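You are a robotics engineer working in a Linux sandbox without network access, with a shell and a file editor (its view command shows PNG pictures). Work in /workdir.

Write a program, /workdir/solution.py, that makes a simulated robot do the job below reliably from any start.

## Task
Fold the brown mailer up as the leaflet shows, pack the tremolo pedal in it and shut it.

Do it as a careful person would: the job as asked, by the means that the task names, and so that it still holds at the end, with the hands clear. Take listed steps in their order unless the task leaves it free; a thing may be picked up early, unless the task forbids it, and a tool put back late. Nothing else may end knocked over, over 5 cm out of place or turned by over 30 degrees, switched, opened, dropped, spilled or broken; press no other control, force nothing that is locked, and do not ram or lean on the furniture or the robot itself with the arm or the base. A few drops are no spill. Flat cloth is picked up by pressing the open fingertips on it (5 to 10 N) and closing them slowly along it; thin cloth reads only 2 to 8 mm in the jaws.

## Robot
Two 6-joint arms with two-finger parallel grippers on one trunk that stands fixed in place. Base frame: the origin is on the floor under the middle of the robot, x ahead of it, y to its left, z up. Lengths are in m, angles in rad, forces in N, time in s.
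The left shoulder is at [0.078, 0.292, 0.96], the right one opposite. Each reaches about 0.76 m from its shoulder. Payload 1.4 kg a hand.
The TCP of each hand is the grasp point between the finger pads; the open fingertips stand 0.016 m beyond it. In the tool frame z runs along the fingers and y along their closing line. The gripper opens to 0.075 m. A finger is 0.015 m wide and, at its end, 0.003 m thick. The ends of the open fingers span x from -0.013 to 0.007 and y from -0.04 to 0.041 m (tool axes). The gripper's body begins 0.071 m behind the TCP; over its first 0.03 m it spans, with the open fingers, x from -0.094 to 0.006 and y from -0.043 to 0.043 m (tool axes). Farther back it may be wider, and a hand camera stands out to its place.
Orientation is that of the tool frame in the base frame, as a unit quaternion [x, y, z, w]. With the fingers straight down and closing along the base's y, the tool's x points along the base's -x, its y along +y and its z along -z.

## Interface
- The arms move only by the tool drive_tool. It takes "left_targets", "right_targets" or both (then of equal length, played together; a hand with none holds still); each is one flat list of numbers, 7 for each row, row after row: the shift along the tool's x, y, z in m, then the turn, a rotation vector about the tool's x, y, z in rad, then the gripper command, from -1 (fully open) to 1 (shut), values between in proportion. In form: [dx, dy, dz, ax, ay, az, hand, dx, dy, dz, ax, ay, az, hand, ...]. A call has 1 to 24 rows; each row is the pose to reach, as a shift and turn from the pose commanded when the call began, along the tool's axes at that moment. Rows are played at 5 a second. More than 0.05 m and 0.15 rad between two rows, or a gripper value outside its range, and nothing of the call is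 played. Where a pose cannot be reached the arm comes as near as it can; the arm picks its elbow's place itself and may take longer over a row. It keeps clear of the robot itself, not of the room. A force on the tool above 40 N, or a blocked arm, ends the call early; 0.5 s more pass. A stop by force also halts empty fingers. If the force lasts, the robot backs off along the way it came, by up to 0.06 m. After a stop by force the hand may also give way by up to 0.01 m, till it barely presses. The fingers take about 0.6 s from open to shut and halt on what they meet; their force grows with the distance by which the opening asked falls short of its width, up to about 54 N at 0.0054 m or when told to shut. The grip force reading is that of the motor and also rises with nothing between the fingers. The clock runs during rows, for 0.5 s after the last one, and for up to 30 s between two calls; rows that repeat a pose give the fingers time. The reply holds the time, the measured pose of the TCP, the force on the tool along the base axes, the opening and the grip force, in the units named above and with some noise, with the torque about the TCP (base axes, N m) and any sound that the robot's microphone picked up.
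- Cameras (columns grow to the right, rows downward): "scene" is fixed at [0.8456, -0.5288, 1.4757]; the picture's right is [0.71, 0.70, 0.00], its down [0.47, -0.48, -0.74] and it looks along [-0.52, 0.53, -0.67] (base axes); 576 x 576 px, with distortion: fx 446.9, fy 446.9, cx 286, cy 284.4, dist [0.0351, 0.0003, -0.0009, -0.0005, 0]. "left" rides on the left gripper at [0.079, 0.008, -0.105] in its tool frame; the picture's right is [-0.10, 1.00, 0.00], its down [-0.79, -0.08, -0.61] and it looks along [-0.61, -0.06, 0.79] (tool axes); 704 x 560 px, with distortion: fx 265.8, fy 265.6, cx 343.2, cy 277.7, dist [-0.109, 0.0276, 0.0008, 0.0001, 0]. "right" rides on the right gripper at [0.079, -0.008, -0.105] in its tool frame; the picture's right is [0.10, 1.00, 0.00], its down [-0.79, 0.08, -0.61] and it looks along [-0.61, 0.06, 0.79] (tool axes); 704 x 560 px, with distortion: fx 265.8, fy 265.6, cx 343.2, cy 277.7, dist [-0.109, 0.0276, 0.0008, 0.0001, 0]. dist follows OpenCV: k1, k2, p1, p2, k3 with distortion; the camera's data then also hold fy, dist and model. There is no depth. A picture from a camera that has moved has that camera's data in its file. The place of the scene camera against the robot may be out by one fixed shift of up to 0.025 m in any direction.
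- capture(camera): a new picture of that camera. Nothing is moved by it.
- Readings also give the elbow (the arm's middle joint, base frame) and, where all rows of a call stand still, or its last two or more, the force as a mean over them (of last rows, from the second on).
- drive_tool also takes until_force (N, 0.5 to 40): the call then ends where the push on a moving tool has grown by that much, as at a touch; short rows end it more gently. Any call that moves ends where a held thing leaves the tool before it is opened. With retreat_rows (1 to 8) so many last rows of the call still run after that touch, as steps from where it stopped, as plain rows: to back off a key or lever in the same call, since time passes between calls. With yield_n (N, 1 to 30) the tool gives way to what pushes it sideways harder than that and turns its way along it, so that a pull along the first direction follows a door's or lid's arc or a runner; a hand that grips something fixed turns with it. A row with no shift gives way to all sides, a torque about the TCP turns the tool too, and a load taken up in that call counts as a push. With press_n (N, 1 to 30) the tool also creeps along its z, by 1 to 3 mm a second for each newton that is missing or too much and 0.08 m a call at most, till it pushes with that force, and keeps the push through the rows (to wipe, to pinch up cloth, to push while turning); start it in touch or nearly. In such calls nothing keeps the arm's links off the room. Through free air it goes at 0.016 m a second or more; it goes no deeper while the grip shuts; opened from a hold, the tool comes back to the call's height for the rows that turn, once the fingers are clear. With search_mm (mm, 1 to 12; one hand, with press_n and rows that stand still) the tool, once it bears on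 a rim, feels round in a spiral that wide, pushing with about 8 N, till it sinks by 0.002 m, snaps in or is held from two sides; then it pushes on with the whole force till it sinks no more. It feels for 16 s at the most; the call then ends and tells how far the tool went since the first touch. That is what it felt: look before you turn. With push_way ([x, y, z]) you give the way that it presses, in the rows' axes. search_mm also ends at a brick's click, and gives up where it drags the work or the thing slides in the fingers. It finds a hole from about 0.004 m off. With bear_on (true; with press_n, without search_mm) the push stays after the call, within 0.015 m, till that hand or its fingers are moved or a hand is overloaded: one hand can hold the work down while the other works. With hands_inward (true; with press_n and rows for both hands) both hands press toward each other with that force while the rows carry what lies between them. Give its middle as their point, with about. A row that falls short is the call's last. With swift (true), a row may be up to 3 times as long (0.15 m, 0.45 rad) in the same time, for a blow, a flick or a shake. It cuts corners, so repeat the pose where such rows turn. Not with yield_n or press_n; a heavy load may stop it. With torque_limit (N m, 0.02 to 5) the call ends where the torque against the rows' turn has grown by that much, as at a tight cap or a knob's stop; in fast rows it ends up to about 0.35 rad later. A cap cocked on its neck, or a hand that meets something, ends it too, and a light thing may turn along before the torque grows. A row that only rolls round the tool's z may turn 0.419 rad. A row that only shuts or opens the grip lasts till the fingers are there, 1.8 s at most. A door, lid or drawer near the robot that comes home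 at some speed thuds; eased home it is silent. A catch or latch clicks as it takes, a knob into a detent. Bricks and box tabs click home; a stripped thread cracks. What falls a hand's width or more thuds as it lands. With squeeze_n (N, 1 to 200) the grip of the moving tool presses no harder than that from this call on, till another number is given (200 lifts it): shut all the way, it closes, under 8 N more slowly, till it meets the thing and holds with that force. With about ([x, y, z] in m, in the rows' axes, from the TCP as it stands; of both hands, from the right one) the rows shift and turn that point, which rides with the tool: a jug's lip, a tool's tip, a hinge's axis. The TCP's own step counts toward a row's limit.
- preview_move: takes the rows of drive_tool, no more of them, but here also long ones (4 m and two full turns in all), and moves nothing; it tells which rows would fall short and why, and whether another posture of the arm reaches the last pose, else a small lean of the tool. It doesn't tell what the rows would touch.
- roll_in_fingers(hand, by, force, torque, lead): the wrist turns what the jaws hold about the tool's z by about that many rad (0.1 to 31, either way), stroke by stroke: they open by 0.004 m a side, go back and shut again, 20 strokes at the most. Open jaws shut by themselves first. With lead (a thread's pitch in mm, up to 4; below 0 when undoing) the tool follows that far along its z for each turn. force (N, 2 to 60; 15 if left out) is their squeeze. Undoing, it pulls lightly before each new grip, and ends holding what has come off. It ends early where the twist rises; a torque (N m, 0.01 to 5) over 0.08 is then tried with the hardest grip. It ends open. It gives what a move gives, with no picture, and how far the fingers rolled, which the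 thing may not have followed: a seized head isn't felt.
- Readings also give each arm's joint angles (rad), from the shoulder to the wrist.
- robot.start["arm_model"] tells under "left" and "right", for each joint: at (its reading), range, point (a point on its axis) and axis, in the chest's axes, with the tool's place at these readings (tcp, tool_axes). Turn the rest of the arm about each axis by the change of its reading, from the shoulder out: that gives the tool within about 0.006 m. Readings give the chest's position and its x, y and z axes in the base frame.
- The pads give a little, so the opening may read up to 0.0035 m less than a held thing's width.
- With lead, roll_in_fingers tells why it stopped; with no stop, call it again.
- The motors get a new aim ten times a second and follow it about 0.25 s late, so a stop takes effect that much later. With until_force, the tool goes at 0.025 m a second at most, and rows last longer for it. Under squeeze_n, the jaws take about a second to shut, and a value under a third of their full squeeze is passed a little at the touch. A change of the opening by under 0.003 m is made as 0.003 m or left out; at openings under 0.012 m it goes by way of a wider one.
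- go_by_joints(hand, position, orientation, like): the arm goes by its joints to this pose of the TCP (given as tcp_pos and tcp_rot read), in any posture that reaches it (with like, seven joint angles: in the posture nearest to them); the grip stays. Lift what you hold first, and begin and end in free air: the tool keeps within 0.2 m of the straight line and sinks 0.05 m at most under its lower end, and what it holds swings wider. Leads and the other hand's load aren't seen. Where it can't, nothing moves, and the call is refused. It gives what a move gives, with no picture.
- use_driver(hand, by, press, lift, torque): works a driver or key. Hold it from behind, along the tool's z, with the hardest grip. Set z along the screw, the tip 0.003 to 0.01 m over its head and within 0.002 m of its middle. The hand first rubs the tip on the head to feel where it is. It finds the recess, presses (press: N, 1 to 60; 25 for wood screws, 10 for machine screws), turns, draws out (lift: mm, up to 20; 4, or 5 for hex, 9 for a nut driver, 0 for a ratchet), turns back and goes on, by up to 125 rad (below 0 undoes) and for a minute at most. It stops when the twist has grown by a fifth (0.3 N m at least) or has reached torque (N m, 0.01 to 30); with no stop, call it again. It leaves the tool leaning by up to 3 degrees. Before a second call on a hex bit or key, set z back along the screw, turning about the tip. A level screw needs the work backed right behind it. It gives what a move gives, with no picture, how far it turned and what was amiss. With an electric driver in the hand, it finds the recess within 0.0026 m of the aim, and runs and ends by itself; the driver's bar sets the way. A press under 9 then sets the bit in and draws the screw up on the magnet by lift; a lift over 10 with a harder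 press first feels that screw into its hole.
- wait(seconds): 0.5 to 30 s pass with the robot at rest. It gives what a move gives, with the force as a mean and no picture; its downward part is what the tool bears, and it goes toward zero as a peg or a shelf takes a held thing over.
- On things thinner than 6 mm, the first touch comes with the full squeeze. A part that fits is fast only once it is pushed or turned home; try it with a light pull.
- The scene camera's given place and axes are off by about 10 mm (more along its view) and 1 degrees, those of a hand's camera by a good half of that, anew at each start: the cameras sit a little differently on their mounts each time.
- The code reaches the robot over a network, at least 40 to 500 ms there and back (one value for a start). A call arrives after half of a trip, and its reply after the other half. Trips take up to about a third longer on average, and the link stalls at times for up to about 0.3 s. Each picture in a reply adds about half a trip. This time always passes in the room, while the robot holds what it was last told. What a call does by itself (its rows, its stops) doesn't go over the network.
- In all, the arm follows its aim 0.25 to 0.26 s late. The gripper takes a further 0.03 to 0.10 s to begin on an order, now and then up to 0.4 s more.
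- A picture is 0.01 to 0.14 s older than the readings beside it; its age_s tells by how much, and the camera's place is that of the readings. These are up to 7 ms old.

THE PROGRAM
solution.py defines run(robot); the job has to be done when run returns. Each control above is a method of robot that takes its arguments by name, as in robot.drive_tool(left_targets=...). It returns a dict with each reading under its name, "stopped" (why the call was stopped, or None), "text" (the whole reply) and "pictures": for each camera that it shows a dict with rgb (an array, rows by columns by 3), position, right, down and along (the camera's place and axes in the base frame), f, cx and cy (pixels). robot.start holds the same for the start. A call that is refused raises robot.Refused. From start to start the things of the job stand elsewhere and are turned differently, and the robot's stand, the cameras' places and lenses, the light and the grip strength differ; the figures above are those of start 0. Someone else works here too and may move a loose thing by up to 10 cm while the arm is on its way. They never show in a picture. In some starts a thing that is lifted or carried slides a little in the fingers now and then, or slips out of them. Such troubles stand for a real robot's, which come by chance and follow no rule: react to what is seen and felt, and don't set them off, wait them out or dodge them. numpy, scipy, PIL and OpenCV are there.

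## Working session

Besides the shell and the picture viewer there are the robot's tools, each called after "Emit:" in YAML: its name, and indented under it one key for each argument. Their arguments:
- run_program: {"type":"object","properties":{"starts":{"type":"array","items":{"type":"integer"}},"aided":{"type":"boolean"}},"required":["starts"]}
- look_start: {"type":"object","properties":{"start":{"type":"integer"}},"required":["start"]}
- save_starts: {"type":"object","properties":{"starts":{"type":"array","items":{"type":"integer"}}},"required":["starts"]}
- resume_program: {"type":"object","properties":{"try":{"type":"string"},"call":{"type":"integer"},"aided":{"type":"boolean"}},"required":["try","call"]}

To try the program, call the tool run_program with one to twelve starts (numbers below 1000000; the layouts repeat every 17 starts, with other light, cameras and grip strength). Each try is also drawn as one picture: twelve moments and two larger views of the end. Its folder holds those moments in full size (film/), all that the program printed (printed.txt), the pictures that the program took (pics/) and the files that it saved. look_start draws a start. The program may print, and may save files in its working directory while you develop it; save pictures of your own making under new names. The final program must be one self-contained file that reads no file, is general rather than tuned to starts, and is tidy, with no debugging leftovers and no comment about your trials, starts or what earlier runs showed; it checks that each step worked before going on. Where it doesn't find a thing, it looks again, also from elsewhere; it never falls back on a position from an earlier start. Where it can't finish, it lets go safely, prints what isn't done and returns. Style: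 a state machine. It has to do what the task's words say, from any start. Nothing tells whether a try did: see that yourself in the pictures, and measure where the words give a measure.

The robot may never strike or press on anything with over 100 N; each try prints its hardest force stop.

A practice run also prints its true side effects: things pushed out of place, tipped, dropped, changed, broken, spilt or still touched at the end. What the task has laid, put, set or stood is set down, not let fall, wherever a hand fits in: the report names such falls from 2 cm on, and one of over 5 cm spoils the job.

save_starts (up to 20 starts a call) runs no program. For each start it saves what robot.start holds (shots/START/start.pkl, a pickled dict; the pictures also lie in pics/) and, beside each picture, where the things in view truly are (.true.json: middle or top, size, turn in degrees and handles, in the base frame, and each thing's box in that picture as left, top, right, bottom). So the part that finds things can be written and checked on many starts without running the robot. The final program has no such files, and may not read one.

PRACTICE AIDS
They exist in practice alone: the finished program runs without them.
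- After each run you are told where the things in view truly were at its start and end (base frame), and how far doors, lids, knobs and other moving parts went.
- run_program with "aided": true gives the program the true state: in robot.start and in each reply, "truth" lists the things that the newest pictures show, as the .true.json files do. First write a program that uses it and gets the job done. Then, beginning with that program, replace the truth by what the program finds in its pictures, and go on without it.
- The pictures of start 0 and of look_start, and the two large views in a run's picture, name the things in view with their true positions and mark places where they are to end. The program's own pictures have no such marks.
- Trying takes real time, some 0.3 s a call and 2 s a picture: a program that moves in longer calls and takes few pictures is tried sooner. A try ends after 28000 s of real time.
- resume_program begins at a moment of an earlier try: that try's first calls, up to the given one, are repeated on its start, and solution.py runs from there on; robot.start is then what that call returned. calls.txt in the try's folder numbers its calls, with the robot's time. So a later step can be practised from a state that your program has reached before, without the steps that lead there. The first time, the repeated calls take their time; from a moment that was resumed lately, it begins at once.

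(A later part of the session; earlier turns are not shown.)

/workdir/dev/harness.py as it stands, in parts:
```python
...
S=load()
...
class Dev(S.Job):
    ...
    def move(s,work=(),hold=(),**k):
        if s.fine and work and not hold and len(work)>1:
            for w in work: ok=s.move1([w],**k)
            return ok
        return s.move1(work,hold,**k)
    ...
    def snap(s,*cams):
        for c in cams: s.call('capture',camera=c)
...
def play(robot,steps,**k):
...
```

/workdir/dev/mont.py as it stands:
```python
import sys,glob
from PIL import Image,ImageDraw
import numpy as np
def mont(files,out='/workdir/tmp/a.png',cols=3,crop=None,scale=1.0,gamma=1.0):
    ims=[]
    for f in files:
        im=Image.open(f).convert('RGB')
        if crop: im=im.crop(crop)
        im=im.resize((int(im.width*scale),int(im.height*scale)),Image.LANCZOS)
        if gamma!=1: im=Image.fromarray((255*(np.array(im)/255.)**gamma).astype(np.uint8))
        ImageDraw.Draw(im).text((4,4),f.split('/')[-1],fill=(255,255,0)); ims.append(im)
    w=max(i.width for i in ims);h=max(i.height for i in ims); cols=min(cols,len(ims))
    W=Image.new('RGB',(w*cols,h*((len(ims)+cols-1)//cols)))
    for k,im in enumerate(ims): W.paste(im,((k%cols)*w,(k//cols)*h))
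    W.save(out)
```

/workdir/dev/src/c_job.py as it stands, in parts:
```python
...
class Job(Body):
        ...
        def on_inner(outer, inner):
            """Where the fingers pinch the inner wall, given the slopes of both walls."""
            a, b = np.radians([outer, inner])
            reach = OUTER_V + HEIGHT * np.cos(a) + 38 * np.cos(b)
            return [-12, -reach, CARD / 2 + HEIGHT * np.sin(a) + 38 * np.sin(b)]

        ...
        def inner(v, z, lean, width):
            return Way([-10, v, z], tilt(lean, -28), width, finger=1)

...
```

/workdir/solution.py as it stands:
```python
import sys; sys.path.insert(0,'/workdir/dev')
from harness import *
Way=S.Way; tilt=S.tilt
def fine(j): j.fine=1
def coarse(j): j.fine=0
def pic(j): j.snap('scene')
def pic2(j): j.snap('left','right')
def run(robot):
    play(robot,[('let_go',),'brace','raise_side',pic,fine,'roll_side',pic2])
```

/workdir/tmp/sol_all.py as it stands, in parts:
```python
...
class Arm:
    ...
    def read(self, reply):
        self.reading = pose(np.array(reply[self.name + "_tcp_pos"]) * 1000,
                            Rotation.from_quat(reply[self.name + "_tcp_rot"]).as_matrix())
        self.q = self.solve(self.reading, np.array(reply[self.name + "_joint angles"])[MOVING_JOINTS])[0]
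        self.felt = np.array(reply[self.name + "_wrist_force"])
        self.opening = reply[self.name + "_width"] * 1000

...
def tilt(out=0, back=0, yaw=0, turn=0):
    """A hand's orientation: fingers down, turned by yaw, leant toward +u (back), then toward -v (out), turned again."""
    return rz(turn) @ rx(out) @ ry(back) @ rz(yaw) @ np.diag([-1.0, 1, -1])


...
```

```bash
cd /workdir; cat dev/src/c_job.py; cat dev/harness.py; cat dev/v.sh
```

```text
def on_wall(end, angle, v, radius=45.0, off=3.0):
    """A point beside the outer face of the front (end -1) or the back (end 1) wall."""
    a = np.radians(angle)
    return np.array([end * (WALL_U + radius * np.cos(a) + off * np.sin(a)), v,
                     CARD / 2 + radius * np.sin(a) - off * np.cos(a)])


class Job(Body):
    def __init__(self, robot):
        super().__init__(robot)
        self.angles = {}

    def ready(self):
        self.move(work=[Way([0, -170, 90], tilt(10), 60)], hold=[Way([0, 90, 90], tilt(-18, -20), OPEN)])

    def pin_far_wall(self, u, back):
        """Press the far outer wall down with one finger; the other hovers over the base."""
        def tip(z, R=None, force=None):
            return Way([u, 100, z], R, OPEN, force, finger=1, x=5)

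        self.move(hold=[tip(25, tilt(-18, back)), tip(CARD), tip(CARD, force=[0, 0, -20])], step=15)

    def rock_on_base(self, u, back):
        self.move(hold=[Way([u, 100, CARD], tilt(-2, back), finger=1, x=5),
                        Way([u, 25, CARD], tilt(4, back), force=[0, 0, -22], finger=-1, x=5)], turn=5)

    def let_go(self, height=25):
        self.move(hold=[Way(force=[0, 0, 0]), Way(self.to_box(self.hold.row.goal)[:3, 3] + [0, 0, height])])

    def get_under(self, u, edge, lift=14):
        """Lift a flat flap by friction on its edge, and roll the fingertip's other corner under it."""
        def corner(v, z, R=None, force=None, width=None):
            return Way([u, v, z], R, width, force, finger=-1, x=-6)

        self.move([corner(edge - 6, 30, tilt(10, 2, turn=14), width=OPEN), corner(edge - 6, 6)])
        self.move([corner(edge - 6, -6)], step=5, settle=1)
        table = self.where(self.work, -1, -6)[2] + 0.6
        z = table + lift
        self.move([corner(edge, table, force=[0, 2, -3.5]), corner(edge, table, force=[0, 5, -3.5]), Way(), Way(),
                   corner(edge + 0.5, z, force=[0, 4.8, 0.5]), corner(edge + 1, z, tilt(15, -28, turn=14)),
                   corner(edge + 1, z, tilt(30, -28), [0, 3, 0.5]), corner(edge + 1, z, tilt(48, -25, turn=-3)),
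                   corner(edge + 16, table + 9, force=[0, 1, 0])], step=4, turn=6)
        return table

    def raise_front(self):
        R = tilt(58, -5)
        self.pin_far_wall(14, 0)
        table = self.get_under(-64, -EAR_END)
        self.move([Way([-90, -68, table + 5], R, force=[0, 0.5, 0], finger=-1)], step=8)
        self.rock_on_base(14, 0)

        def under(angle, force=None, off=3):
            return Way(on_wall(-1, angle, -68, 45, off), force=force, finger=-1)

        self.move([under(15, [0, 1.5, 4]), under(30, [0, 1, 3]), under(45, [0, 0, 1]), under(60, [0, 0, 0], 6),
                   under(80, off=10), under(100, off=12), under(120, off=10), under(142, off=7)], step=8)
        self.move([under(110, off=12), under(80, off=14), under(55, off=14), Way([-90, -140, 40], finger=-1),
                   Way([-80, -150, 70], tilt(30), finger=-1)])
        self.let_go(70)

    def raise_back(self):
        R = tilt(58, -5)
        self.pin_far_wall(-8, -30)
        table = self.get_under(76, -EAR_END)
        self.move([Way([90, -68, table + 5], R, force=[0, 0.5, 0], finger=-1)], step=8)
        self.rock_on_base(-8, -30)

        def under(angle, force=None):
            return Way(on_wall(1, angle, -68), ry(-0.9 * angle) @ R, force=force, finger=-1)

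        self.move([under(15, [0, 1.5, 4]), under(30, [0, 1, 3]), under(42, [0, 0, 2])], step=6)
        self.move([under(25, [0, 0, 0]), under(8), Way([90, -140, 7], R, finger=-1), Way([145, -140, 7], tilt(55, -10), 0)])

        def behind(angle):
            return Way(on_wall(1, angle, -98, 105, 6))

        self.move([Way([150, -98, 7]), *map(behind, range(20, 96, 15)), behind(60), behind(35)], step=15)
        self.let_go(70)
        self.move(hold=[Way([0, 170, 70]), Way([0, 170, 25], tilt(-15, 0, -90), 40), Way([0, 170, CARD]), Way(force=[0, 0, -18])], step=15)
        self.move([*map(behind, range(55, 146, 15))], step=15)
        self.move([behind(115), behind(90), behind(60), Way([110, -150, 90])])
        self.let_go()

    def brace(self):
        """Press the base down with open fingers, which also keep the front and back walls from folding too far."""
        R = tilt(-36, 0, -90)
        self.move(hold=[Way([0, 85, 90], R, 54), Way([0, 60, 35]), Way([0, 45, CARD + 3]), Way(force=[0, 0, -20])], step=15)

    def fold_front_ear(self):
        R = tilt(35, 0, 90)

        def round_crease(angle, z=24, radius=30):
            return Way([-47.4 + radius * np.sin(np.radians(angle)), -EAR_V - radius * np.cos(np.radians(angle)), z])

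        self.move([Way([-90, -150, 70], R, 0), Way([-90, -108, 24]), *map(round_crease, (-45, -20, 5, 30, 55, 80, 108))], step=8)
        self.move([round_crease(70), round_crease(30, 30, 50), Way([-20, -150, 60])])

    def raise_side(self):
        table = self.get_under(-12, -SIDE_END)

        def on_inner(outer, inner):
            """Where the fingers pinch the inner wall, given the slopes of both walls."""
            a, b = np.radians([outer, inner])
            reach = OUTER_V + HEIGHT * np.cos(a) + 38 * np.cos(b)
            return [-12, -reach, CARD / 2 + HEIGHT * np.sin(a) + 38 * np.sin(b)]

        self.move([Way(on_inner(3, 25), tilt(60, -25), force=[0, 0, 0], finger=-1), Way(width=0, finger=-1), Way(), Way(), Way()], step=8)
        self.move([Way(on_inner(0, inner), tilt(90 - inner, -28), force=[0, 0, -2]) for inner in (45, 65, 85, 105, 122)], step=8)
        self.move([Way(on_inner(outer, 112), tilt(-22, -28), force=[0, 0, 0]) for outer in (15, 35, 55, 78)], step=8)
        self.move([Way(on_inner(42, 98), tilt(-8, -28)), Way(width=30), Way(np.array(on_inner(42, 98)) + [0, -3, 45]), Way([-12, -175, 115], tilt(15, -28))])

    def roll_side(self):
        def outer(v, z, lean, width):
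            return Way([-10, v, z], tilt(lean, -28), width, finger=-1)

        def inner(v, z, lean, width):
            return Way([-10, v, z], tilt(lean, -28), width, finger=1)

        self.move([outer(-190, 30, 55, 66), outer(-135, 20, 55, 66), outer(-105, 32, 55, 66), outer(-87, 36, 55, 66)], step=15)
        self.move([inner(-47, 80, 46, 60), inner(-40, 61, 28, 52),
                   inner(-43, 45, 12, 44), inner(-52, 32, 2, 33), inner(-64, 28, 0, 21), inner(-75, 28, 0, 9), Way(width=0), Way(), Way()], step=8)
        self.move([Way(width=30), Way([-10, -80, 90])])
"development harness: truth instead of perception, checkpoints, logs"
import sys,glob,pickle,os,types,json
sys.path.insert(0,'/workdir/dev')
import numpy as np
def load():
    m=types.ModuleType('sol'); sys.modules['sol']=m
    src='\n\n'.join(open(f).read() for f in sorted(glob.glob('/workdir/dev/src/*.py')))
    open('/workdir/tmp/sol_all.py','w').write(src)
    exec(compile(src,'/workdir/tmp/sol_all.py','exec'),m.__dict__); return m
S=load()
KEY={'front wall':'front','back wall':'back','lid':'lid','tuck flap':'tuck'}; SH={'front':'F','back':'B','lid':'L','tuck':'T'}
for s,n in ((1,'left'),(-1,'right')):
    for a,k,c in (('front ear','front ear','fe'),('back ear','back ear','be'),('outer wall','outer','o'),('wall top','top','t'),('inner wall','inner','i'),('lid wing','wing','w')):
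        KEY[n+' '+a]=(k,s); SH[k,s]=n[0]+c
class Dev(S.Job):
    def setup(s,robot):
        s.log=open('log.txt','w'); s.trace=[]; s.verbose=True
    def absorb(s,r):
        if not r.get('truth'): return
        s.seen=set()
        for t in r['truth']:
            if t['name']=='brown mailer': s.tbox=S.flat_pose(t['centre'][0]*1000,t['centre'][1]*1000,t['yaw']+90); s.ttilt=(t['tilt'],t['centre'][2]*1000-741)
            elif t['name']=='tremolo pedal': s.tpedal=t
            elif t['name'][13:] in KEY: s.tang[KEY[t['name'][13:]]]=t['now']; s.seen.add(KEY[t['name'][13:]])
    def call(s,name,**a):
        r=super().call(name,**a); s.ncall+=1; s.absorb(r); s.time=r.get('time',s.time)
        odd=[l for l in r['text'].split('\n') if any(w in l for w in ('sound','heard','short','stopped','click'))]
        if odd: s.say('   !!',' | '.join(odd)[:260])
        return r
    def say(s,*a): print(*a,file=s.log); s.log.flush()
    def plan(s,arm,ways,step,turn):
        rows=super().plan(arm,ways,step,turn); s.last[arm.name]=(ways[-1],rows); return rows
    fine=0
    def move(s,work=(),hold=(),**k):
        if s.fine and work and not hold and len(work)>1:
            for w in work: ok=s.move1([w],**k)
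            return ok
        return s.move1(work,hold,**k)
    def move1(s,work=(),hold=(),**k):
        s.last={}; a0=dict(s.tang); ok=super().move(work,hold,**k)
        f=sys._getframe(2); o='%d %s:'%(s.ncall,f.f_code.co_name[:10])
        for arm in (s.work,s.hold):
            if arm.name in s.last:
                w=s.last[arm.name][0]; o+=' %s%s F%s w%.0f'%(arm.name[0].upper(),np.round(s.where(arm,w.finger,w.x)).astype(int).tolist(),np.round(s.box_vector(arm.felt)).astype(int).tolist(),arm.opening)
        D=S.inverse(s.box)@s.tbox; e=np.round([D[0,3],D[1,3],S.heading(D),*s.ttilt]).astype(int)
        if np.abs(e).max()>1: o+=' box%s'%e.tolist()
        o+=' '+' '.join('%s%d'%(SH[k],round(v)) for k,v in s.tang.items() if abs(v-s.shown.get(k,0))>(0.9 if s.fine else 2.5))
        s.shown.update({k:v for k,v in s.tang.items() if abs(v-s.shown.get(k,0))>(0.9 if s.fine else 2.5)})
        s.trace.append(dict(call=s.ncall,tag=f.f_code.co_name,rows={n:[(r.commanded,r.width,r.goal) for r in v[1]] for n,v in s.last.items()},now={a.name:(a.q,a.row.width,a.tip()) for a in s.arms.values()},box=s.tbox,a0=a0,a1=dict(s.tang)))
        if s.verbose: s.say(o.replace(', ',','))
        return ok
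    def snap(s,*cams):
        for c in cams: s.call('capture',camera=c)
    def checkpoint(s,name):
        s.call('wait',seconds=0.5)
        s.say('== %s call %d t=%.0f'%(name,s.ncall,s.time),' '.join('%s%d'%(SH[k],round(v)) for k,v in s.tang.items() if abs(v)>2))
        d={k:v for k,v in s.__dict__.items() if k not in('robot','log','trace')}
        pickle.dump(d,open('/workdir/tmp/ck/%s.pkl'%ckname(s.lastreply()),'wb'))
    def lastreply(s): return dict(time=s.time,left_tcp_pos=s.arms[1].reading[:3,3]/1000)
    def finish(s):
        pickle.dump((s.arms,s.trace),open('trace.pkl','wb'))
def ckname(r): return '%.1f_%d_%d'%(r['time'],round(r['left_tcp_pos'][0]*1e4),round(r['left_tcp_pos'][1]*1e4))
def nearest_ck(r):
    want=np.array([float(x) for x in ckname(r).split('_')]); best=None
    for f in sorted(glob.glob('/workdir/tmp/ck/*.pkl'),key=os.path.getmtime,reverse=True):
        d=np.abs(np.array([float(x) for x in os.path.basename(f)[:-4].split('_')])-want)@[20,1,1]
        if best is None or d<best[0]-1e-6: best=(d,f)
    if best[0]>6: print('checkpoint far',best,want)
    return best[1]
class Aided(Dev):
    def locate(s,*a,**k): s.box=s.tbox.copy(); s.angles=dict(s.tang)
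def make(robot,cls=Aided,cal='004_start15'):
    if robot.start['time']>0:
        j=cls.__new__(cls); j.__dict__.update(pickle.load(open(nearest_ck(robot.start),'rb'))); j.robot=robot
    else:
        j=cls(robot); j.ncall=0; j.tang={}; j.shown={}; j.time=0; j.absorb(robot.start)
        if cal:
            C=pickle.load(open('/workdir/tmp/cal.pkl','rb'))
            for a in j.arms.values():
                x=C[cal,a.name][0]; a.offset=x[:6]; a.sag=x[15:21]; a.stand=S.pose([x[12]*1000,x[13]*1000,0],S.rotation([0,0,x[14]])); a.stay()
            j.locate()
    j.setup(robot); return j
def play(robot,steps,**k):
    j=make(robot,**k)
    try:
        for st in steps:
            name,*args=st if isinstance(st,tuple) else (st,)
            if callable(name): name(j); continue
            getattr(j,name)(*args); j.checkpoint(name+str([a for a in args if np.isscalar(a)] or ''))
    finally: j.finish()
    return j
#!/bin/bash
# v.sh [n pics] [scale] [cols]: log, clearances and montage of the newest run
R=$(ls -d /workdir/runs/*/ | tail -1); N=${1:-2}; S=${2:-0.8}; C=${3:-2}
cat $R/log.txt 2>/dev/null; cd /workdir/dev
[ -n "$CL" ] && python3 clear.py $R
[ $N -gt 0 ] && python3 -c "
from mont import *
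f=sorted(glob.glob('$R/pics/*.png'),key=lambda s:int(s.split('/')[-1].split('_')[0]))[-$N:]
mont(f,scale=$S,cols=$C,gamma=0.8)"; true
```

```bash
cd /workdir; cat runs/031_start15/log.txt; ls runs/031_start15/pics runs/031_start15/film; cat dev/clear.py
```

```text
30 let_go: L[-1,34,30] F[0,0,-1] w54 
== let_go call 31 t=64 F47 rfe54
32 brace: L[-5,50,2] F[-2,3,27] w54 
== brace call 33 t=70 F47 rfe54
34 get_under: R[-11,-210,31] F[-2,1,0] w75 
35 get_under: R[-12,-211,8] F[0,0,1] w75 
36 get_under: R[-13,-210,-3] F[-2,0,6] w75 
37 get_under: R[-13,-206,-2] F[-1,-2,4] w75 
38 get_under: R[-13,-201,-2] F[-2,-3,1] w75 
39 get_under: R[-28,-166,5] F[-1,-3,2] w75 
40 get_under: R[-28,-166,5] F[-1,-3,1] w75 
41 get_under: R[-12,-200,10] F[0,-3,-1] w75 ri2 rt2 ro4
42 get_under: R[-12,-200,12] F[1,-3,0] w75 rt3
43 get_under: R[-12,-200,14] F[1,-1,0] w75 ro5
44 get_under: R[-15,-199,15] F[-1,-1,0] w75 ro6
45 get_under: R[-14,-188,8] F[0,-1,0] w75 ri3
46 raise_side: R[-15,-178,17] F[-1,-1,1] w75 ri6 rt7 ro8
47 raise_side: R[-12,-174,23] F[1,1,1] w2 box[2,0,1,0,0] ri11 rt10
48 raise_side: R[-12,-174,23] F[1,2,0] w2 box[2,0,1,0,0] 
49 raise_side: R[-12,-174,23] F[0,1,0] w2 box[2,0,1,0,0] 
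50 raise_side: R[-12,-174,23] F[1,2,0] w2 box[2,0,1,0,0] 
51 raise_side: R[-14,-167,27] F[2,0,0] w2 ri24 rt15 ro5
52 raise_side: R[-14,-159,34] F[1,-1,0] w2 ri45
53 raise_side: R[-13,-148,38] F[2,-3,1] w2 ri64 ro7
54 raise_side: R[-13,-137,39] F[-3,-1,0] w2 ri84 rt14 ro9
55 raise_side: R[-14,-129,36] F[-3,-4,1] w2 ri101
56 raise_side: R[-14,-130,51] F[4,-1,-1] w2 ri84 rt9 ro21
57 raise_side: R[-13,-121,68] F[-2,0,-2] w2 ri69 rt6 ro38
58 raise_side: R[-13,-103,83] F[-1,-1,-3] w2 F44 rfe65 ri49 rt3 ro60
59 raise_side: R[-14,-82,92] F[-1,-2,-4] w2 rfe82 ri31 rt0 ro80
60 raise_side: R[-13,-121,78] F[4,1,0] w2 rfe54 ri50 ro48
61 raise_side: R[-14,-122,78] F[1,1,0] w30 ro39
62 raise_side: R[-12,-124,121] F[0,0,-1] w30 ro37
63 raise_side: R[-12,-175,115] F[0,-1,-1] w30 
== raise_side call 64 t=109 F43 rfe54 ri50 ro37
66 roll_side: R[-9,-191,31] F[0,0,1] w66 
67 roll_side: R[-10,-135,22] F[0,0,2] w66 rfe64 ri77 rt6 ro58
68 roll_side: R[-11,-106,31] F[0,-1,0] w66 F42 rfe74 ri76 ro70
69 roll_side: R[-11,-90,33] F[-2,-3,0] w67 rfe82 ri70 rt4 ro81
70 roll_side: R[-9,-48,80] F[-1,0,-1] w60 rfe85 ri74 rt5 ro85
71 roll_side: R[-8,-39,63] F[0,-2,0] w52 rfe89 ri89 rt8 ro90
72 roll_side: R[-7,-42,48] F[0,-1,1] w45 rfe88 ri108 rt10 ro88
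73 roll_side: R[-6,-52,34] F[0,-1,3] w32 ri130
74 roll_side: R[-6,-63,32] F[-1,-1,3] w20 rfe90 ri145 ro90
75 roll_side: R[-5,-74,32] F[-2,-2,5] w12 ri134 rt36
76 roll_side: R[-6,-79,31] F[-2,-3,3] w9 ri130 rt46
77 roll_side: R[-6,-80,31] F[1,-1,0] w8 ri126 rt53
78 roll_side: R[-6,-80,31] F[1,-1,1] w8 ri125 rt54
79 roll_side: R[-6,-78,30] F[-1,-1,1] w30 rfe82 ri114 rt40 ro81
80 roll_side: R[-10,-80,89] F[1,0,-2] w30 rfe56 ri76 rt26 ro50
== roll_side call 81 t=137 F42 rfe56 ri76 rt26 ro50
runs/031_start15/film:
00_34s.png
01_47s.png
02_52s.png
03_64s.png
04_70s.png
05_82s.png
06_87s.png
07_98s.png
08_104s.png
09_116s.png
10_122s.png
11_137s.png

runs/031_start15/pics:
085_scene.json
085_scene.png
105_left.json
105_left.png
106_right.json
106_right.png
"clearances along a trace: clear.py [run dir] ; or a fake run of solution.py with no argument"
import sys,os; sys.path.insert(0,'/workdir/dev')
from harness import *
import geo,cv2
from scipy.spatial import ConvexHull,cKDTree
from scipy.spatial.transform import Rotation
def surface(V,d=7):
    H=ConvexHull(V); out=[V]
    for t in H.simplices:
        a,b,c=V[t]; n=int(max(np.linalg.norm(b-a),np.linalg.norm(c-a),np.linalg.norm(c-b))/d)+1
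        i,j=np.triu_indices(n+1); out.append(a+np.outer(i/n,b-a)+np.outer((n-j)/n,c-a))
    P=np.vstack(out); _,k=np.unique(np.round(P/(d*.6)),axis=0,return_index=True); return np.vstack([V,P[k]])
HC={}
def cloud(arm,tip,w,q):
    q,miss=arm.solve(tip@S.inverse(S.TIP),q); T,P,A=arm.chain(q); wi=int(round(w/2))*2
    if wi not in HC: HC[wi]={n:surface(v,3.5 if n[0]=='f' else 7) for n,v in geo.hand(wi).items()}
    C={n:S.apply(T,v) for n,v in HC[wi].items()}
    c6=S.apply(T,[-44,0,0]); c5=P[4]+A[4]*((c6-P[4])@A[4]); c4=P[3]+A[3]*((c5-P[3])@A[3]); c3=P[2]+A[2]*((c4-P[2])@A[2])
    for n,a,b,r in (('m6',c6-T[:3,2]*150,c6-T[:3,2]*195,32),('m5',c5-A[4]*20,c5-A[4]*88,30),('m4',c4-A[3]*40,c4+A[3]*40,33),('fore',c4,c3,33)):
        C[n]=np.vstack([geo.cyl(a+(b-a)*t,a+(b-a)*(t+.1),r,16) for t in np.linspace(0,.9,5)]+[[a,b]])
    return C,q,miss
SDF={}
for k,p in S.PANELS.items():
    im=np.ones((900,900),np.uint8); cv2.fillPoly(im,[np.round(p.outline[:,::-1]+400).astype(np.int32)],0); SDF[k]=cv2.distanceTransform(im,cv2.DIST_L2,5)
def check(arms,trace,card=True,skip=()):
    arms={a.name:a for a in arms.values()}; state=None
    for t in trace:
        if state is None: state={n:(v[2],v[1],v[0]) for n,v in t['now'].items()}
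        n=max(len(v) for v in t['rows'].values()); worst={}
        def note(k,v,lim):
            if v<lim and v<worst.get(k,1e9): worst[k]=v
        for i in sorted(set(list(range(0,n,2))+[n-1])):
            C={}
            for h in arms:
                if h in t['rows']:
                    r=t['rows'][h][min(i,len(t['rows'][h])-1)]; state[h]=(r[2],r[1],state[h][2])
                C[h],q,miss=cloud(arms[h],*state[h]); state[h]=(*state[h][:2],q)
                if h not in t['rows']: continue
                m=np.degrees(np.minimum(q-arms[h].limits[:,0],arms[h].limits[:,1]-q)); note('%s j%d'%(h[0],m.argmin()+1),m.min(),8); note(h[0]+' miss',-miss,-1)
                note(h[0]+' elbow',np.degrees(3.05-q[2]),20)
                for p,V in C[h].items():
                    if not(p[0]=='f' and p[-1]=='0'): note('%s.%s table'%(h[0],p),V[:,2].min()-740,8)
                    if p!='fore':
                        e=np.stack([V[:,0]-150,V[:,2]-850,np.abs(V[:,1])-422],1); c=np.stack([np.hypot(V[:,0]-60,np.abs(V[:,1])-300)-78,V[:,2]-859],1)
                        note('%s.%s body'%(h[0],p),min((np.linalg.norm(np.maximum(x,0),axis=1)+np.minimum(x.max(1),0)).min() for x in (e,c))-5,20)
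            names={h:np.concatenate([[p]*len(V) for p,V in C[h].items()]) for h in C}; A={h:np.vstack(list(C[h].values())) for h in C}
            d,k=cKDTree(A['left']).query(A['right'],distance_upper_bound=30); j=d.argmin()
            if d[j]<30: note('L.%s R.%s'%(names['left'][k[j]],names['right'][j]),d[j],20)
            if card and i==n-1:
                PP=S.panel_poses(t['a1'])
                for h in arms:
                    for k,T in PP.items():
                        V=S.apply(S.inverse(t['box']@T),A[h]); ij=np.clip(np.round(V[:,:2]+400).astype(int),0,899)
                        d=np.hypot(SDF[k][ij[:,0],ij[:,1]],np.maximum(np.abs(V[:,2]-1.35)-1.35,0)); j=d.argmin()
                        if not(k=='base' and names[h][j][0]=='f'): note('%s.%s~%s'%(h[0],names[h][j],SH.get(k,k)),d[j],3)
        if worst: print(t['call'],t['tag'][:10],'; '.join('%s %.0f'%kv for kv in worst.items()))
class Fake:
    def __init__(s,i=15):
        s.start=pickle.load(open(f'/workdir/runs/004_start{i}/log.pkl','rb'))[0] if i in(6,8,15) else pickle.load(open(f'/workdir/shots/{i}/start.pkl','rb'))
        s.r=dict(s.start,text='',stopped=None); s.arms={n:S.Arm(s.start,k) for k,n in S.NAME.items()}
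    def put(s,n,T):
        a=s.arms[n]; a.reading=T; a.q=a.solve(T,a.q)[0]
        s.r[n+'_tcp_pos']=T[:3,3]/1000; s.r[n+'_tcp_rot']=Rotation.from_matrix(T[:3,:3]).as_quat(); s.r[n+'_joint angles']=np.insert(a.q,2,0)
    def drive_tool(s,**k):
        for n,a in s.arms.items():
            if n+'_targets' in k:
                R=np.reshape(k[n+'_targets'],(-1,7)); T0=a.reading; P=np.eye(4)
                for r in R:
                    D=S.pose(r[:3]*1000,S.rotation(r[3:6])); E=S.inverse(P)@D; P=D; s.put(n,T0@D)
                    if np.linalg.norm(E[:3,3])>49 or np.linalg.norm(S.rotation_vector(E[:3,:3]))>0.149: print('LONG ROW',n)
                s.r[n+'_width']=(1-R[-1,6])*0.0375
        s.r['time']+=len(R)*.2+.8; return dict(s.r)
    def wait(s,seconds): s.r['time']+=seconds; return dict(s.r)
    def capture(s,camera): return dict(s.r)
if __name__=='__main__':
    if len(sys.argv)>1:
        d=sys.argv[1] if sys.argv[1]!='last' else max(glob.glob('/workdir/runs/*/'),key=os.path.getmtime)
        check(*pickle.load(open(d+'/trace.pkl','rb')))
    else:
        os.chdir('/workdir/tmp'); ns={}; exec(open('/workdir/solution.py').read(),ns); ns['run'](Fake())
        check(*pickle.load(open('trace.pkl','rb')),card=False)
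```

View /workdir/start0/pics/000_scene.png

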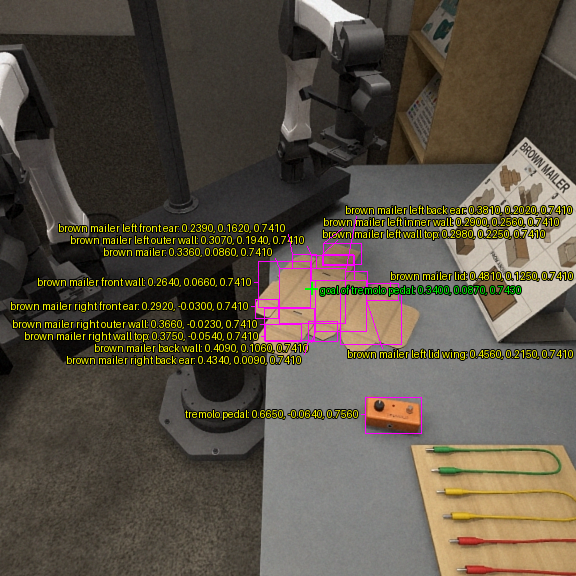

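```bash
cd /workdir; cat dev/mont.py; python3 -c "
import sys; sys.path.insert(0,'dev')
from mont import *
mont(['runs/031_start15/film/10_122s.png','runs/031_start15/film/11_137s.png','runs/031_start15/pics/105_left.png','runs/031_start15/pics/106_right.png'],scale=0.9,cols=2,gamma=0.8)"; ls tmp; cat runs/031_start15/calls.txt | tail -22
```

```text
import sys,glob
from PIL import Image,ImageDraw
import numpy as np
def mont(files,out='/workdir/tmp/a.png',cols=3,crop=None,scale=1.0,gamma=1.0):
    ims=[]
    for f in files:
        im=Image.open(f).convert('RGB')
        if crop: im=im.crop(crop)
        im=im.resize((int(im.width*scale),int(im.height*scale)),Image.LANCZOS)
        if gamma!=1: im=Image.fromarray((255*(np.array(im)/255.)**gamma).astype(np.uint8))
        ImageDraw.Draw(im).text((4,4),f.split('/')[-1],fill=(255,255,0)); ims.append(im)
    w=max(i.width for i in ims);h=max(i.height for i in ims); cols=min(cols,len(ims))
    W=Image.new('RGB',(w*cols,h*((len(ims)+cols-1)//cols)))
    for k,im in enumerate(ims): W.paste(im,((k%cols)*w,(k//cols)*h))
    W.save(out)
a.png
bodyD.pkl
cal.pkl
ck
fits.pkl
log.txt
m0.png
m1.png
prev.pkl
sol_all.py
trace.pkl
62 106.7 s drive_tool
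63 108.1 s drive_tool
64 109.2 s wait
65 109.3 s capture
66 111.2 s drive_tool
67 112.6 s drive_tool
68 113.8 s drive_tool
69 114.8 s drive_tool
70 115.8 s drive_tool
71 117.0 s drive_tool
72 118.5 s drive_tool
73 119.5 s drive_tool
74 120.5 s drive_tool
75 121.5 s drive_tool
76 122.3 s drive_tool
77 123.1 s drive_tool
78 123.9 s drive_tool
79 134.5 s drive_tool
80 135.7 s drive_tool
81 136.8 s wait
82 136.9 s capture
83 137.1 s capture
```

View /workdir/tmp/m.png

```text
The path /workdir/tmp/m.png does not exist. Please provide a valid path.
```

View /workdir/tmp/a.png

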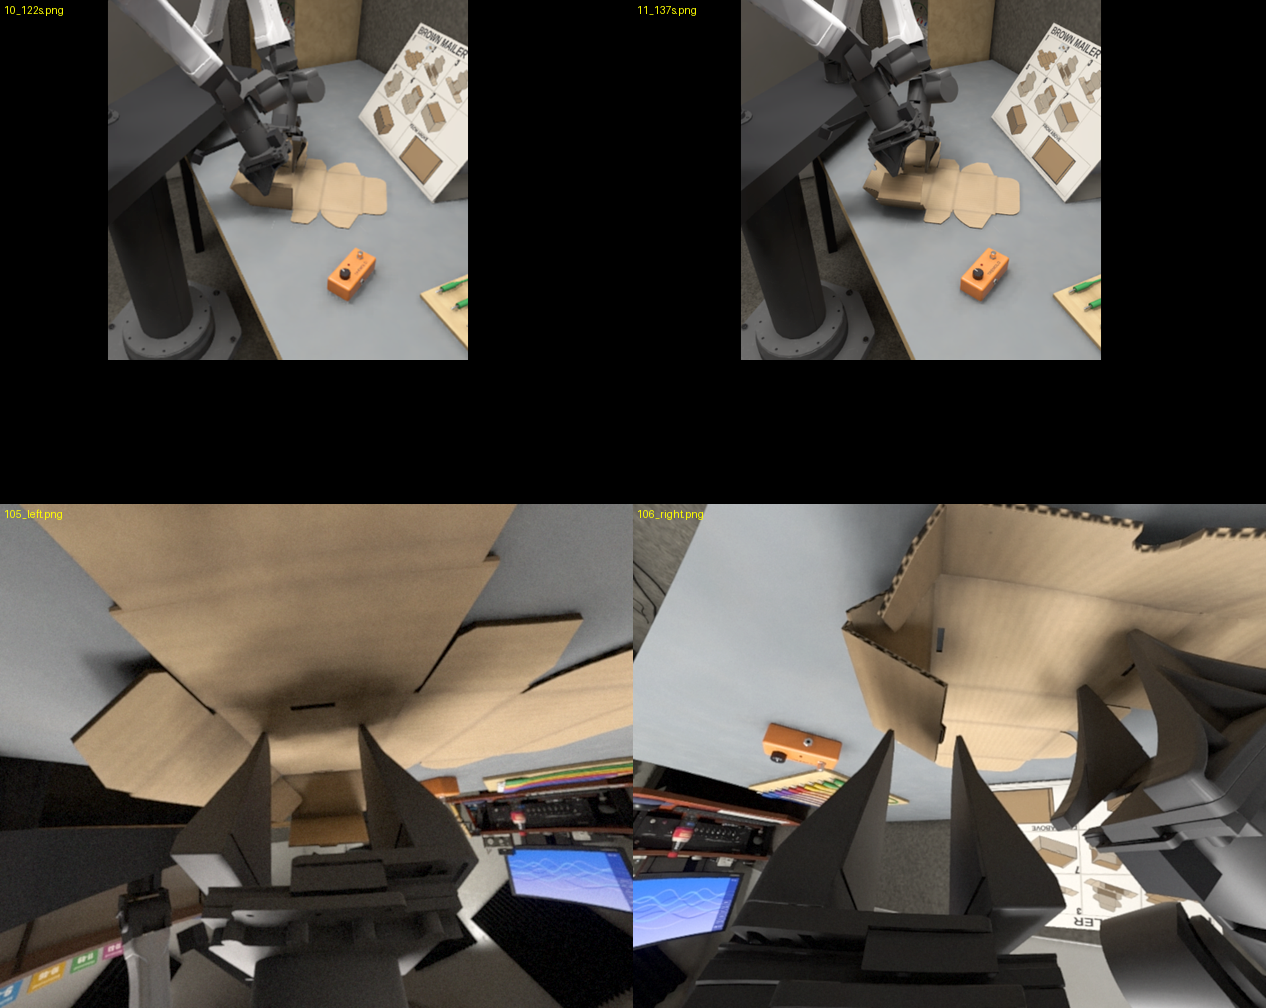

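```bash
cd /workdir; python3 - <<'E'
import re
p='dev/src/c_job.py'; s=open(p).read()
s=s.replace("""        self.move([Way(on_inner(0, inner), tilt(90 - inner, -28), force=[0, 0, -2]) for inner in (45, 65, 85, 105, 122)], step=8)""",
"""        self.move([Way(on_inner(2, 30), tilt(60, -25), force=[0, 7, 0])], step=8)
        self.move([Way(on_inner(2, inner), tilt(90 - inner, -28)) for inner in (45, 65, 85, 105, 122)], step=8)""")
open(p,'w').write(s)
E
cat > solution.py <<'E'
import sys; sys.path.insert(0,'/workdir/dev')
from harness import *
Way=S.Way; tilt=S.tilt
def fine(j): j.fine=1
def coarse(j): j.fine=0
def pic(j): j.snap('scene')
def pic2(j): j.snap('left','right')
def run(robot):
    play(robot,[fine,'raise_side','roll_side',pic2])
E
```

```text
(no output)
```

Emit:
resume_program:
  try: "031_start15"
  call: 33
  aided: true

```text
start 15: the program ran to its end; ended at 130 s after 50 calls; force stops 0; side effects: pedal box is still touched; picture: runs/032_start15/film.png
truly, at the start (base frame, m): brown mailer middle [0.38, 0.055, 0.741], turned -80.0 degrees; tremolo pedal middle [0.605, -0.161, 0.756], turned 73.0 degrees; brown mailer inside top [0.384, 0.055, 0.743], turned -80.0 degrees; brown mailer left front ear middle [0.29, 0.141, 0.741], turned to -0.0 degrees (shut 90.0, open 0.0); brown mailer left outer wall middle [0.361, 0.166, 0.741], turned to -0.0 degrees (shut 90.0, open 0.0); brown mailer front wall middle [0.306, 0.042, 0.741], turned to 0.0 degrees (shut 90.0, open 0.0); brown mailer right front ear middle [0.324, -0.056, 0.741], turned to -0.0 degrees (shut 90.0, open 0.0); brown mailer left wall top middle [0.355, 0.198, 0.741], turned to -0.0 degrees (shut 90.0, open 0.0); brown mailer right inner wall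 middle [0.41, -0.119, 0.741], turned to -0.0 degrees (shut 90.0, open 0.0); brown mailer right wall top middle [0.404, -0.088, 0.741], turned to -0.0 degrees (shut 90.0, open 0.0); brown mailer right outer wall middle [0.399, -0.056, 0.741], turned to -0.0 degrees (shut 90.0, open 0.0); brown mailer left inner wall middle [0.35, 0.229, 0.741], turned to -0.0 degrees (shut 90.0, open 0.0); brown mailer left back ear middle [0.436, 0.166, 0.741], turned to 0.0 degrees (shut 90.0, open 0.0); brown mailer back wall middle [0.454, 0.068, 0.741], turned to -0.0 degrees (shut 90.0, open 0.0); brown mailer right back ear middle [0.469, -0.031, 0.741], turned to 0.0 degrees (shut 90.0, open 0.0); brown mailer left lid wing middle [0.511, 0.172, 0.741], turned to 0.0 degrees (shut 90.0, open 0.0)
truly, at the end (base frame, m): brown mailer middle [0.381, 0.055, 0.741], turned -80.0 degrees; tremolo pedal middle [0.605, -0.161, 0.756], turned 73.0 degrees; brown mailer inside top [0.385, 0.055, 0.743], turned -80.0 degrees; brown mailer right inner wall middle [0.399, -0.042, 0.812], turned to 8.2 degrees (shut 90.0, open 0.0); brown mailer left outer wall middle [0.361, 0.165, 0.742], turned to 0.6 degrees (shut 90.0, open 0.0); brown mailer right wall top middle [0.403, -0.062, 0.788], turned to 75.1 degrees (shut 90.0, open 0.0); brown mailer left front ear middle [0.297, 0.141, 0.759], turned to 1.2 degrees (shut 90.0, open 0.0); brown mailer right front ear middle [0.342, -0.046, 0.772], turned to 54.5 degrees (shut 90.0, open 0.0); brown mailer right outer wall middle [0.4, -0.046, 0.764], turned to 49.4 degrees (shut 90.0, open 0.0); brown mailer front wall middle [0.314, 0.042, 0.76], turned to 39.4 degrees (shut 90.0, open 0.0); brown mailer left back ear middle [0.436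, 0.166, 0.742], turned to 1.3 degrees (shut 90.0, open 0.0); brown mailer left wall top middle [0.356, 0.197, 0.742], turned to 0.3 degrees (shut 90.0, open 0.0); brown mailer back wall middle [0.456, 0.068, 0.742], turned to 0.1 degrees (shut 90.0, open 0.0); brown mailer left inner wall middle [0.35, 0.228, 0.743], turned to -0.0 degrees (shut 90.0, open 0.0); brown mailer right back ear middle [0.472, -0.03, 0.742], turned to 0.0 degrees (shut 90.0, open 0.0); brown mailer left lid wing middle [0.512, 0.173, 0.742], turned to 1.3 degrees (shut 90.0, open 0.0)
truly, parts that move: brown mailer left front ear turns from 90 (shut) to 0 (open) degrees: -0 at the start, -0 to 1.3 on the way, 1.2 at the end; brown mailer left outer wall turns from 90 (shut) to 0 (open) degrees: -0 at the start, -0 to 0.8 on the way, 0.6 at the end; brown mailer front wall turns from 90 (shut) to 0 (open) degrees: 0 at the start, 0 to 47 on the way, 39.4 at the end; brown mailer right front ear turns from 90 (shut) to 0 (open) degrees: -0 at the start, -0 to 89.6 on the way, 54.5 at the end; brown mailer left wall top turns from 90 (shut) to 0 (open) degrees: -0 at the start, -0 to 0.3 on the way, 0.3 at the end; brown mailer right inner wall turns from 90 (shut) to 0 (open) degrees: -0 at the start, -0.9 to 20.9 on the way, 8.2 at the end; brown mailer right wall top turns from 90 (shut) to 0 (open) degrees: -0 at the start, -0 to 130.7 on the way, 75.1 at the end; brown mailer right outer wall turns from 90 (shut) to 0 (open) degrees: -0 at the start, -0 to 90.1 on the way, 49.4 at the end
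```

```bash
cd /workdir; dev/v.sh 0 | tail -n +11
```

```text
44 get_under: R[-15,-199,15] F[-1,0,1] w75 ro6
45 get_under: R[-13,-188,7] F[0,-1,0] w75 ri3 rt4
46 raise_side: R[-13,-177,19] F[0,-1,0] w75 ri5 rt6 ro10
47 raise_side: R[-12,-173,24] F[0,3,0] w2 ri11 rt10 ro8
48 raise_side: R[-12,-173,24] F[0,3,0] w2 
49 raise_side: R[-12,-173,24] F[0,4,0] w2 
50 raise_side: R[-12,-173,24] F[0,4,0] w2 
51 raise_side: R[-14,-170,26] F[1,-4,-1] w2 ri9 ro10
52 raise_side: R[-13,-163,34] F[3,-8,1] w2 ri13 rt20
53 raise_side: R[-13,-153,39] F[1,-5,0] w2 ri10 rt47 ro7
54 raise_side: R[-13,-140,44] F[-4,-6,2] w2 ri7 rt68 ro9
55 raise_side: R[-13,-127,42] F[-3,-7,0] w2 ri6 rt91 ro8
56 raise_side: R[-13,-118,37] F[-3,-7,1] w2 rt108
57 raise_side: R[-11,-125,50] F[3,0,-2] w2 rt90 ro17
58 raise_side: R[-12,-117,68] F[-1,1,-3] w2 ri5 rt72 ro36
59 raise_side: R[-12,-100,82] F[-2,-1,-2] w2 F44 rfe64 ri3 rt50 ro58
60 raise_side: R[-13,-79,91] F[-1,-3,-4] w2 F43 rfe80 ri-1 rt33 ro79
61 raise_side: R[-13,-119,76] F[4,1,-1] w2 rfe54 ri1 rt52 ro44
62 raise_side: R[-14,-121,75] F[1,0,-1] w30 ro36
63 raise_side: R[-11,-123,121] F[0,0,-1] w30 
64 raise_side: R[-12,-175,114] F[2,1,-2] w30 
== raise_side call 65 t=111 F43 rfe54 rt52 ro36
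66 roll_side: R[-9,-191,30] F[0,-1,1] w66 
67 roll_side: R[-9,-136,22] F[0,-2,0] w66 rfe59 ri3 rt74 ro53
68 roll_side: R[-12,-107,30] F[1,0,-1] w66 rfe68 ri4 rt79 ro63
69 roll_side: R[-11,-90,32] F[-1,-3,0] w67 F42 rfe81 ri2 rt67 ro79
70 roll_side: R[-10,-48,79] F[-1,0,0] w60 rfe83 ri3 rt74 ro82
71 roll_side: R[-8,-41,61] F[-1,0,1] w52 rfe86 ri5 rt91 ro86
72 roll_side: R[-7,-43,47] F[0,-1,2] w43 ri8 rt106 ro86
73 roll_side: R[-6,-50,36] F[-2,-1,3] w33 rfe89 ri14 rt118 ro90
74 roll_side: R[-6,-63,33] F[-2,-2,6] w20 F40 ri20 rt130
75 roll_side: R[-5,-71,33] F[-1,-1,11] w18 
76 roll_side: R[-5,-76,33] F[-1,-2,9] w18 
77 roll_side: R[-5,-76,33] F[-2,-2,9] w18 
78 roll_side: R[-5,-76,33] F[-1,-1,9] w18 
79 roll_side: R[-6,-75,32] F[0,0,2] w30 rfe88 ri16 rt128 ro89
80 roll_side: R[-10,-79,88] F[0,-1,-1] w30 rfe55 ri8 rt76 ro50
== roll_side call 81 t=129 F39 rfe54 ri8 rt75 ro49
```

```bash
cd /workdir; python3 - <<'E'
import re
p='dev/src/c_job.py'; s=open(p).read()
s=s.replace("""        self.move([Way(on_inner(2, inner), tilt(90 - inner, -28)) for inner in (45, 65, 85, 105, 122)], step=8)""",
"""        self.move([Way(on_inner(2, inner), tilt(90 - inner, -28)) for inner in (45, 65, 85)], step=8)
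        self.move([Way(on_inner(2, inner), tilt(90 - inner, -28), force=[0, -9, 0]) for inner in (88, 105, 125)], step=8)""")
s=s.replace("""inner(-43, 45, 12, 44), inner(-52, 32, 2, 33), inner(-64, 28, 0, 21), inner(-75, 28, 0, 9), Way(width=0), Way(), Way()], step=8)""",
"""inner(-40, 45, 12, 47), inner(-45, 28, 2, 40), inner(-54, 17, 0, 31), inner(-64, 14, 0, 21), inner(-70, 14, 0, 15), inner(-75, 14, 0, 10), Way(), Way()], step=8)""")
s=s.replace("Way([-10, v, z]","Way([-2, v, z]")
open(p,'w').write(s)
E
```

```text
(no output)
```

Emit:
resume_program:
  try: "031_start15"
  call: 33
  aided: true

```text
start 15: the program ran to its end; ended at 134 s after 52 calls; force stops 0; side effects: pedal box is still touched; picture: runs/033_start15/film.png
truly, at the start (base frame, m): brown mailer middle [0.38, 0.055, 0.741], turned -80.0 degrees; tremolo pedal middle [0.605, -0.161, 0.756], turned 73.0 degrees; brown mailer inside top [0.384, 0.055, 0.743], turned -80.0 degrees; brown mailer left front ear middle [0.29, 0.141, 0.741], turned to -0.0 degrees (shut 90.0, open 0.0); brown mailer left outer wall middle [0.361, 0.166, 0.741], turned to -0.0 degrees (shut 90.0, open 0.0); brown mailer front wall middle [0.306, 0.042, 0.741], turned to 0.0 degrees (shut 90.0, open 0.0); brown mailer right front ear middle [0.324, -0.056, 0.741], turned to -0.0 degrees (shut 90.0, open 0.0); brown mailer left wall top middle [0.355, 0.198, 0.741], turned to -0.0 degrees (shut 90.0, open 0.0); brown mailer right inner wall middle [0.41, -0.119, 0.741], turned to -0.0 degrees (shut 90.0, open 0.0); brown mailer right wall top middle [0.404, -0.088, 0.741], turned to -0.0 degrees (shut 90.0, open 0.0); brown mailer right outer wall middle [0.399, -0.056, 0.741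], turned to -0.0 degrees (shut 90.0, open 0.0); brown mailer left inner wall middle [0.35, 0.229, 0.741], turned to -0.0 degrees (shut 90.0, open 0.0); brown mailer left back ear middle [0.436, 0.166, 0.741], turned to 0.0 degrees (shut 90.0, open 0.0); brown mailer back wall middle [0.454, 0.068, 0.741], turned to -0.0 degrees (shut 90.0, open 0.0); brown mailer right back ear middle [0.469, -0.031, 0.741], turned to 0.0 degrees (shut 90.0, open 0.0); brown mailer left lid wing middle [0.511, 0.172, 0.741], turned to 0.0 degrees (shut 90.0, open 0.0)
truly, at the end (base frame, m): brown mailer middle [0.382, 0.054, 0.741], turned -80.0 degrees; tremolo pedal middle [0.605, -0.161, 0.756], turned 73.0 degrees; brown mailer inside top [0.386, 0.055, 0.743], turned -80.0 degrees; brown mailer right wall top middle [0.396, -0.027, 0.8], turned to 80.3 degrees (shut 90.0, open 0.0); brown mailer left outer wall middle [0.362, 0.165, 0.742], turned to 0.7 degrees (shut 90.0, open 0.0); brown mailer right inner wall middle [0.396, -0.022, 0.773], turned to 98.9 degrees (shut 90.0, open 0.0); brown mailer right outer wall middle [0.397, -0.029, 0.771], turned to 87.1 degrees (shut 90.0, open 0.0); brown mailer right front ear middle [0.344, -0.035, 0.775], turned to 87.0 degrees (shut 90.0, open 0.0); brown mailer left front ear middle [0.298, 0.14, 0.76], turned to 1.2 degrees (shut 90.0, open 0.0); brown mailer front wall middle [0.315, 0.042, 0.761], turned to 42.0 degrees (shut 90.0, open 0.0); brown mailer left back ear middle [0.437, 0.166, 0.742], turned to 1.3 degrees (shut 90.0, open 0.0); brown mailer left wall top middle [0.356, 0.197, 0.742], turned to 0.3 degrees (shut 90.0, open 0.0); brown mailer back wall middle [0.456, 0.068, 0.742], turned to 0.0 degrees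 (shut 90.0, open 0.0); brown mailer left inner wall middle [0.35, 0.227, 0.743], turned to -0.0 degrees (shut 90.0, open 0.0); brown mailer right back ear middle [0.472, -0.031, 0.742], turned to 0.0 degrees (shut 90.0, open 0.0); brown mailer left lid wing middle [0.512, 0.172, 0.742], turned to 1.3 degrees (shut 90.0, open 0.0)
truly, parts that move: brown mailer left front ear turns from 90 (shut) to 0 (open) degrees: -0 at the start, -0 to 1.3 on the way, 1.2 at the end; brown mailer left outer wall turns from 90 (shut) to 0 (open) degrees: -0 at the start, -0 to 0.8 on the way, 0.7 at the end; brown mailer front wall turns from 90 (shut) to 0 (open) degrees: 0 at the start, 0 to 47 on the way, 42 at the end; brown mailer right front ear turns from 90 (shut) to 0 (open) degrees: -0 at the start, -0 to 89.9 on the way, 87 at the end; brown mailer left wall top turns from 90 (shut) to 0 (open) degrees: -0 at the start, -0 to 0.3 on the way, 0.3 at the end; brown mailer right inner wall turns from 90 (shut) to 0 (open) degrees: -0 at the start, -0 to 101.6 on the way, 98.9 at the end; brown mailer right wall top turns from 90 (shut) to 0 (open) degrees: -0 at the start, -0 to 107.2 on the way, 80.3 at the end; brown mailer right outer wall turns from 90 (shut) to 0 (open) degrees: -0 at the start, -0 to 90.3 on the way, 87.1 at the end
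```

```bash
cd /workdir; dev/v.sh 2 | tail -n +17
```

```text
50 raise_side: R[-12,-174,23] F[0,3,1] w2 
51 raise_side: R[-14,-170,25] F[0,-3,0] w2 ri10
52 raise_side: R[-13,-164,33] F[1,-6,0] w2 ri13 rt22 ro10
53 raise_side: R[-13,-153,39] F[-2,-6,1] w2 ri10 rt48 ro7
54 raise_side: R[-13,-140,44] F[-2,-6,2] w2 box[2,0,0,0,0] ri7 rt69 ro9
55 raise_side: R[-11,-148,41] F[1,6,0] w2 box[2,0,1,0,0] ri16 rt66 ro7
56 raise_side: R[-12,-140,41] F[-3,5,0] w2 box[2,0,1,0,0] ri32
57 raise_side: R[-12,-129,38] F[-3,2,0] w2 box[2,0,1,0,0] ri53 ro8
58 raise_side: R[-12,-128,52] F[5,0,-2] w2 box[2,-1,1,0,0] ri37 rt57 ro18
59 raise_side: R[-12,-119,68] F[2,0,-2] w2 box[2,-1,1,0,0] ri31 rt46 ro36
60 raise_side: R[-13,-102,83] F[1,-2,-2] w2 box[2,-1,0,0,0] F44 rfe63 ri22 rt32 ro58
61 raise_side: R[-13,-82,91] F[-1,-4,-3] w2 box[2,-1,0,0,1] F43 rfe80 ri13 rt21 ro78
62 raise_side: R[-13,-120,77] F[4,2,0] w2 rfe54 ri21 rt32 ro46
63 raise_side: R[-13,-121,79] F[0,-1,0] w30 ro37
64 raise_side: R[-12,-123,121] F[0,-1,0] w30 ro36
65 raise_side: R[-12,-176,115] F[0,1,0] w30 
== raise_side call 66 t=112 F43 rfe54 ri21 rt32 ro36
67 roll_side: R[-2,-191,30] F[0,0,0] w66 
68 roll_side: R[-2,-136,21] F[0,-1,1] w66 rfe60 ri32 rt51 ro54
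69 roll_side: R[-4,-106,30] F[1,-2,-1] w66 rfe70 ro66
70 roll_side: R[-2,-91,33] F[0,-3,1] w66 rfe81 ri29 rt43 ro80
71 roll_side: R[-1,-48,79] F[0,0,0] w60 F42 rfe84 ri30 rt48 ro83
72 roll_side: R[0,-40,62] F[1,0,0] w52 rfe88 ri37 rt59 ro89
73 roll_side: R[1,-39,48] F[1,0,1] w46 ri45 rt69 ro90
74 roll_side: R[2,-45,32] F[-1,-2,2] w39 ri46 rt89
75 roll_side: R[1,-55,20] F[0,-1,1] w29 rt107 ro88
76 roll_side: R[2,-63,19] F[-5,-2,11] w23 rfe90 ri64 rt95 ro90
   !! stopped in row 1 (right hand): the held thing left the tool; the commanded pose is now the measured one
77 roll_side: R[2,-72,18] F[0,-1,0] w15 box[2,-1,0,0,1] rfe87 ri100 rt75 ro87
78 roll_side: R[-2,-75,15] F[-2,-1,0] w13 box[2,-1,0,0,0] ri102 rt78
79 roll_side: R[-2,-81,15] F[-1,-1,0] w10 box[2,-1,0,0,0] rfe88 rt79 ro88
80 roll_side: R[-2,-81,15] F[0,-1,0] w10 box[2,-1,0,0,0] 
81 roll_side: R[-3,-81,14] F[0,0,0] w30 box[2,-1,0,0,0] rfe87 ri99 ro87
82 roll_side: R[-10,-81,87] F[0,0,-1] w30 box[2,-1,0,0,0] 
== roll_side call 83 t=133 F42 rfe87 ri99 rt80 ro87
```

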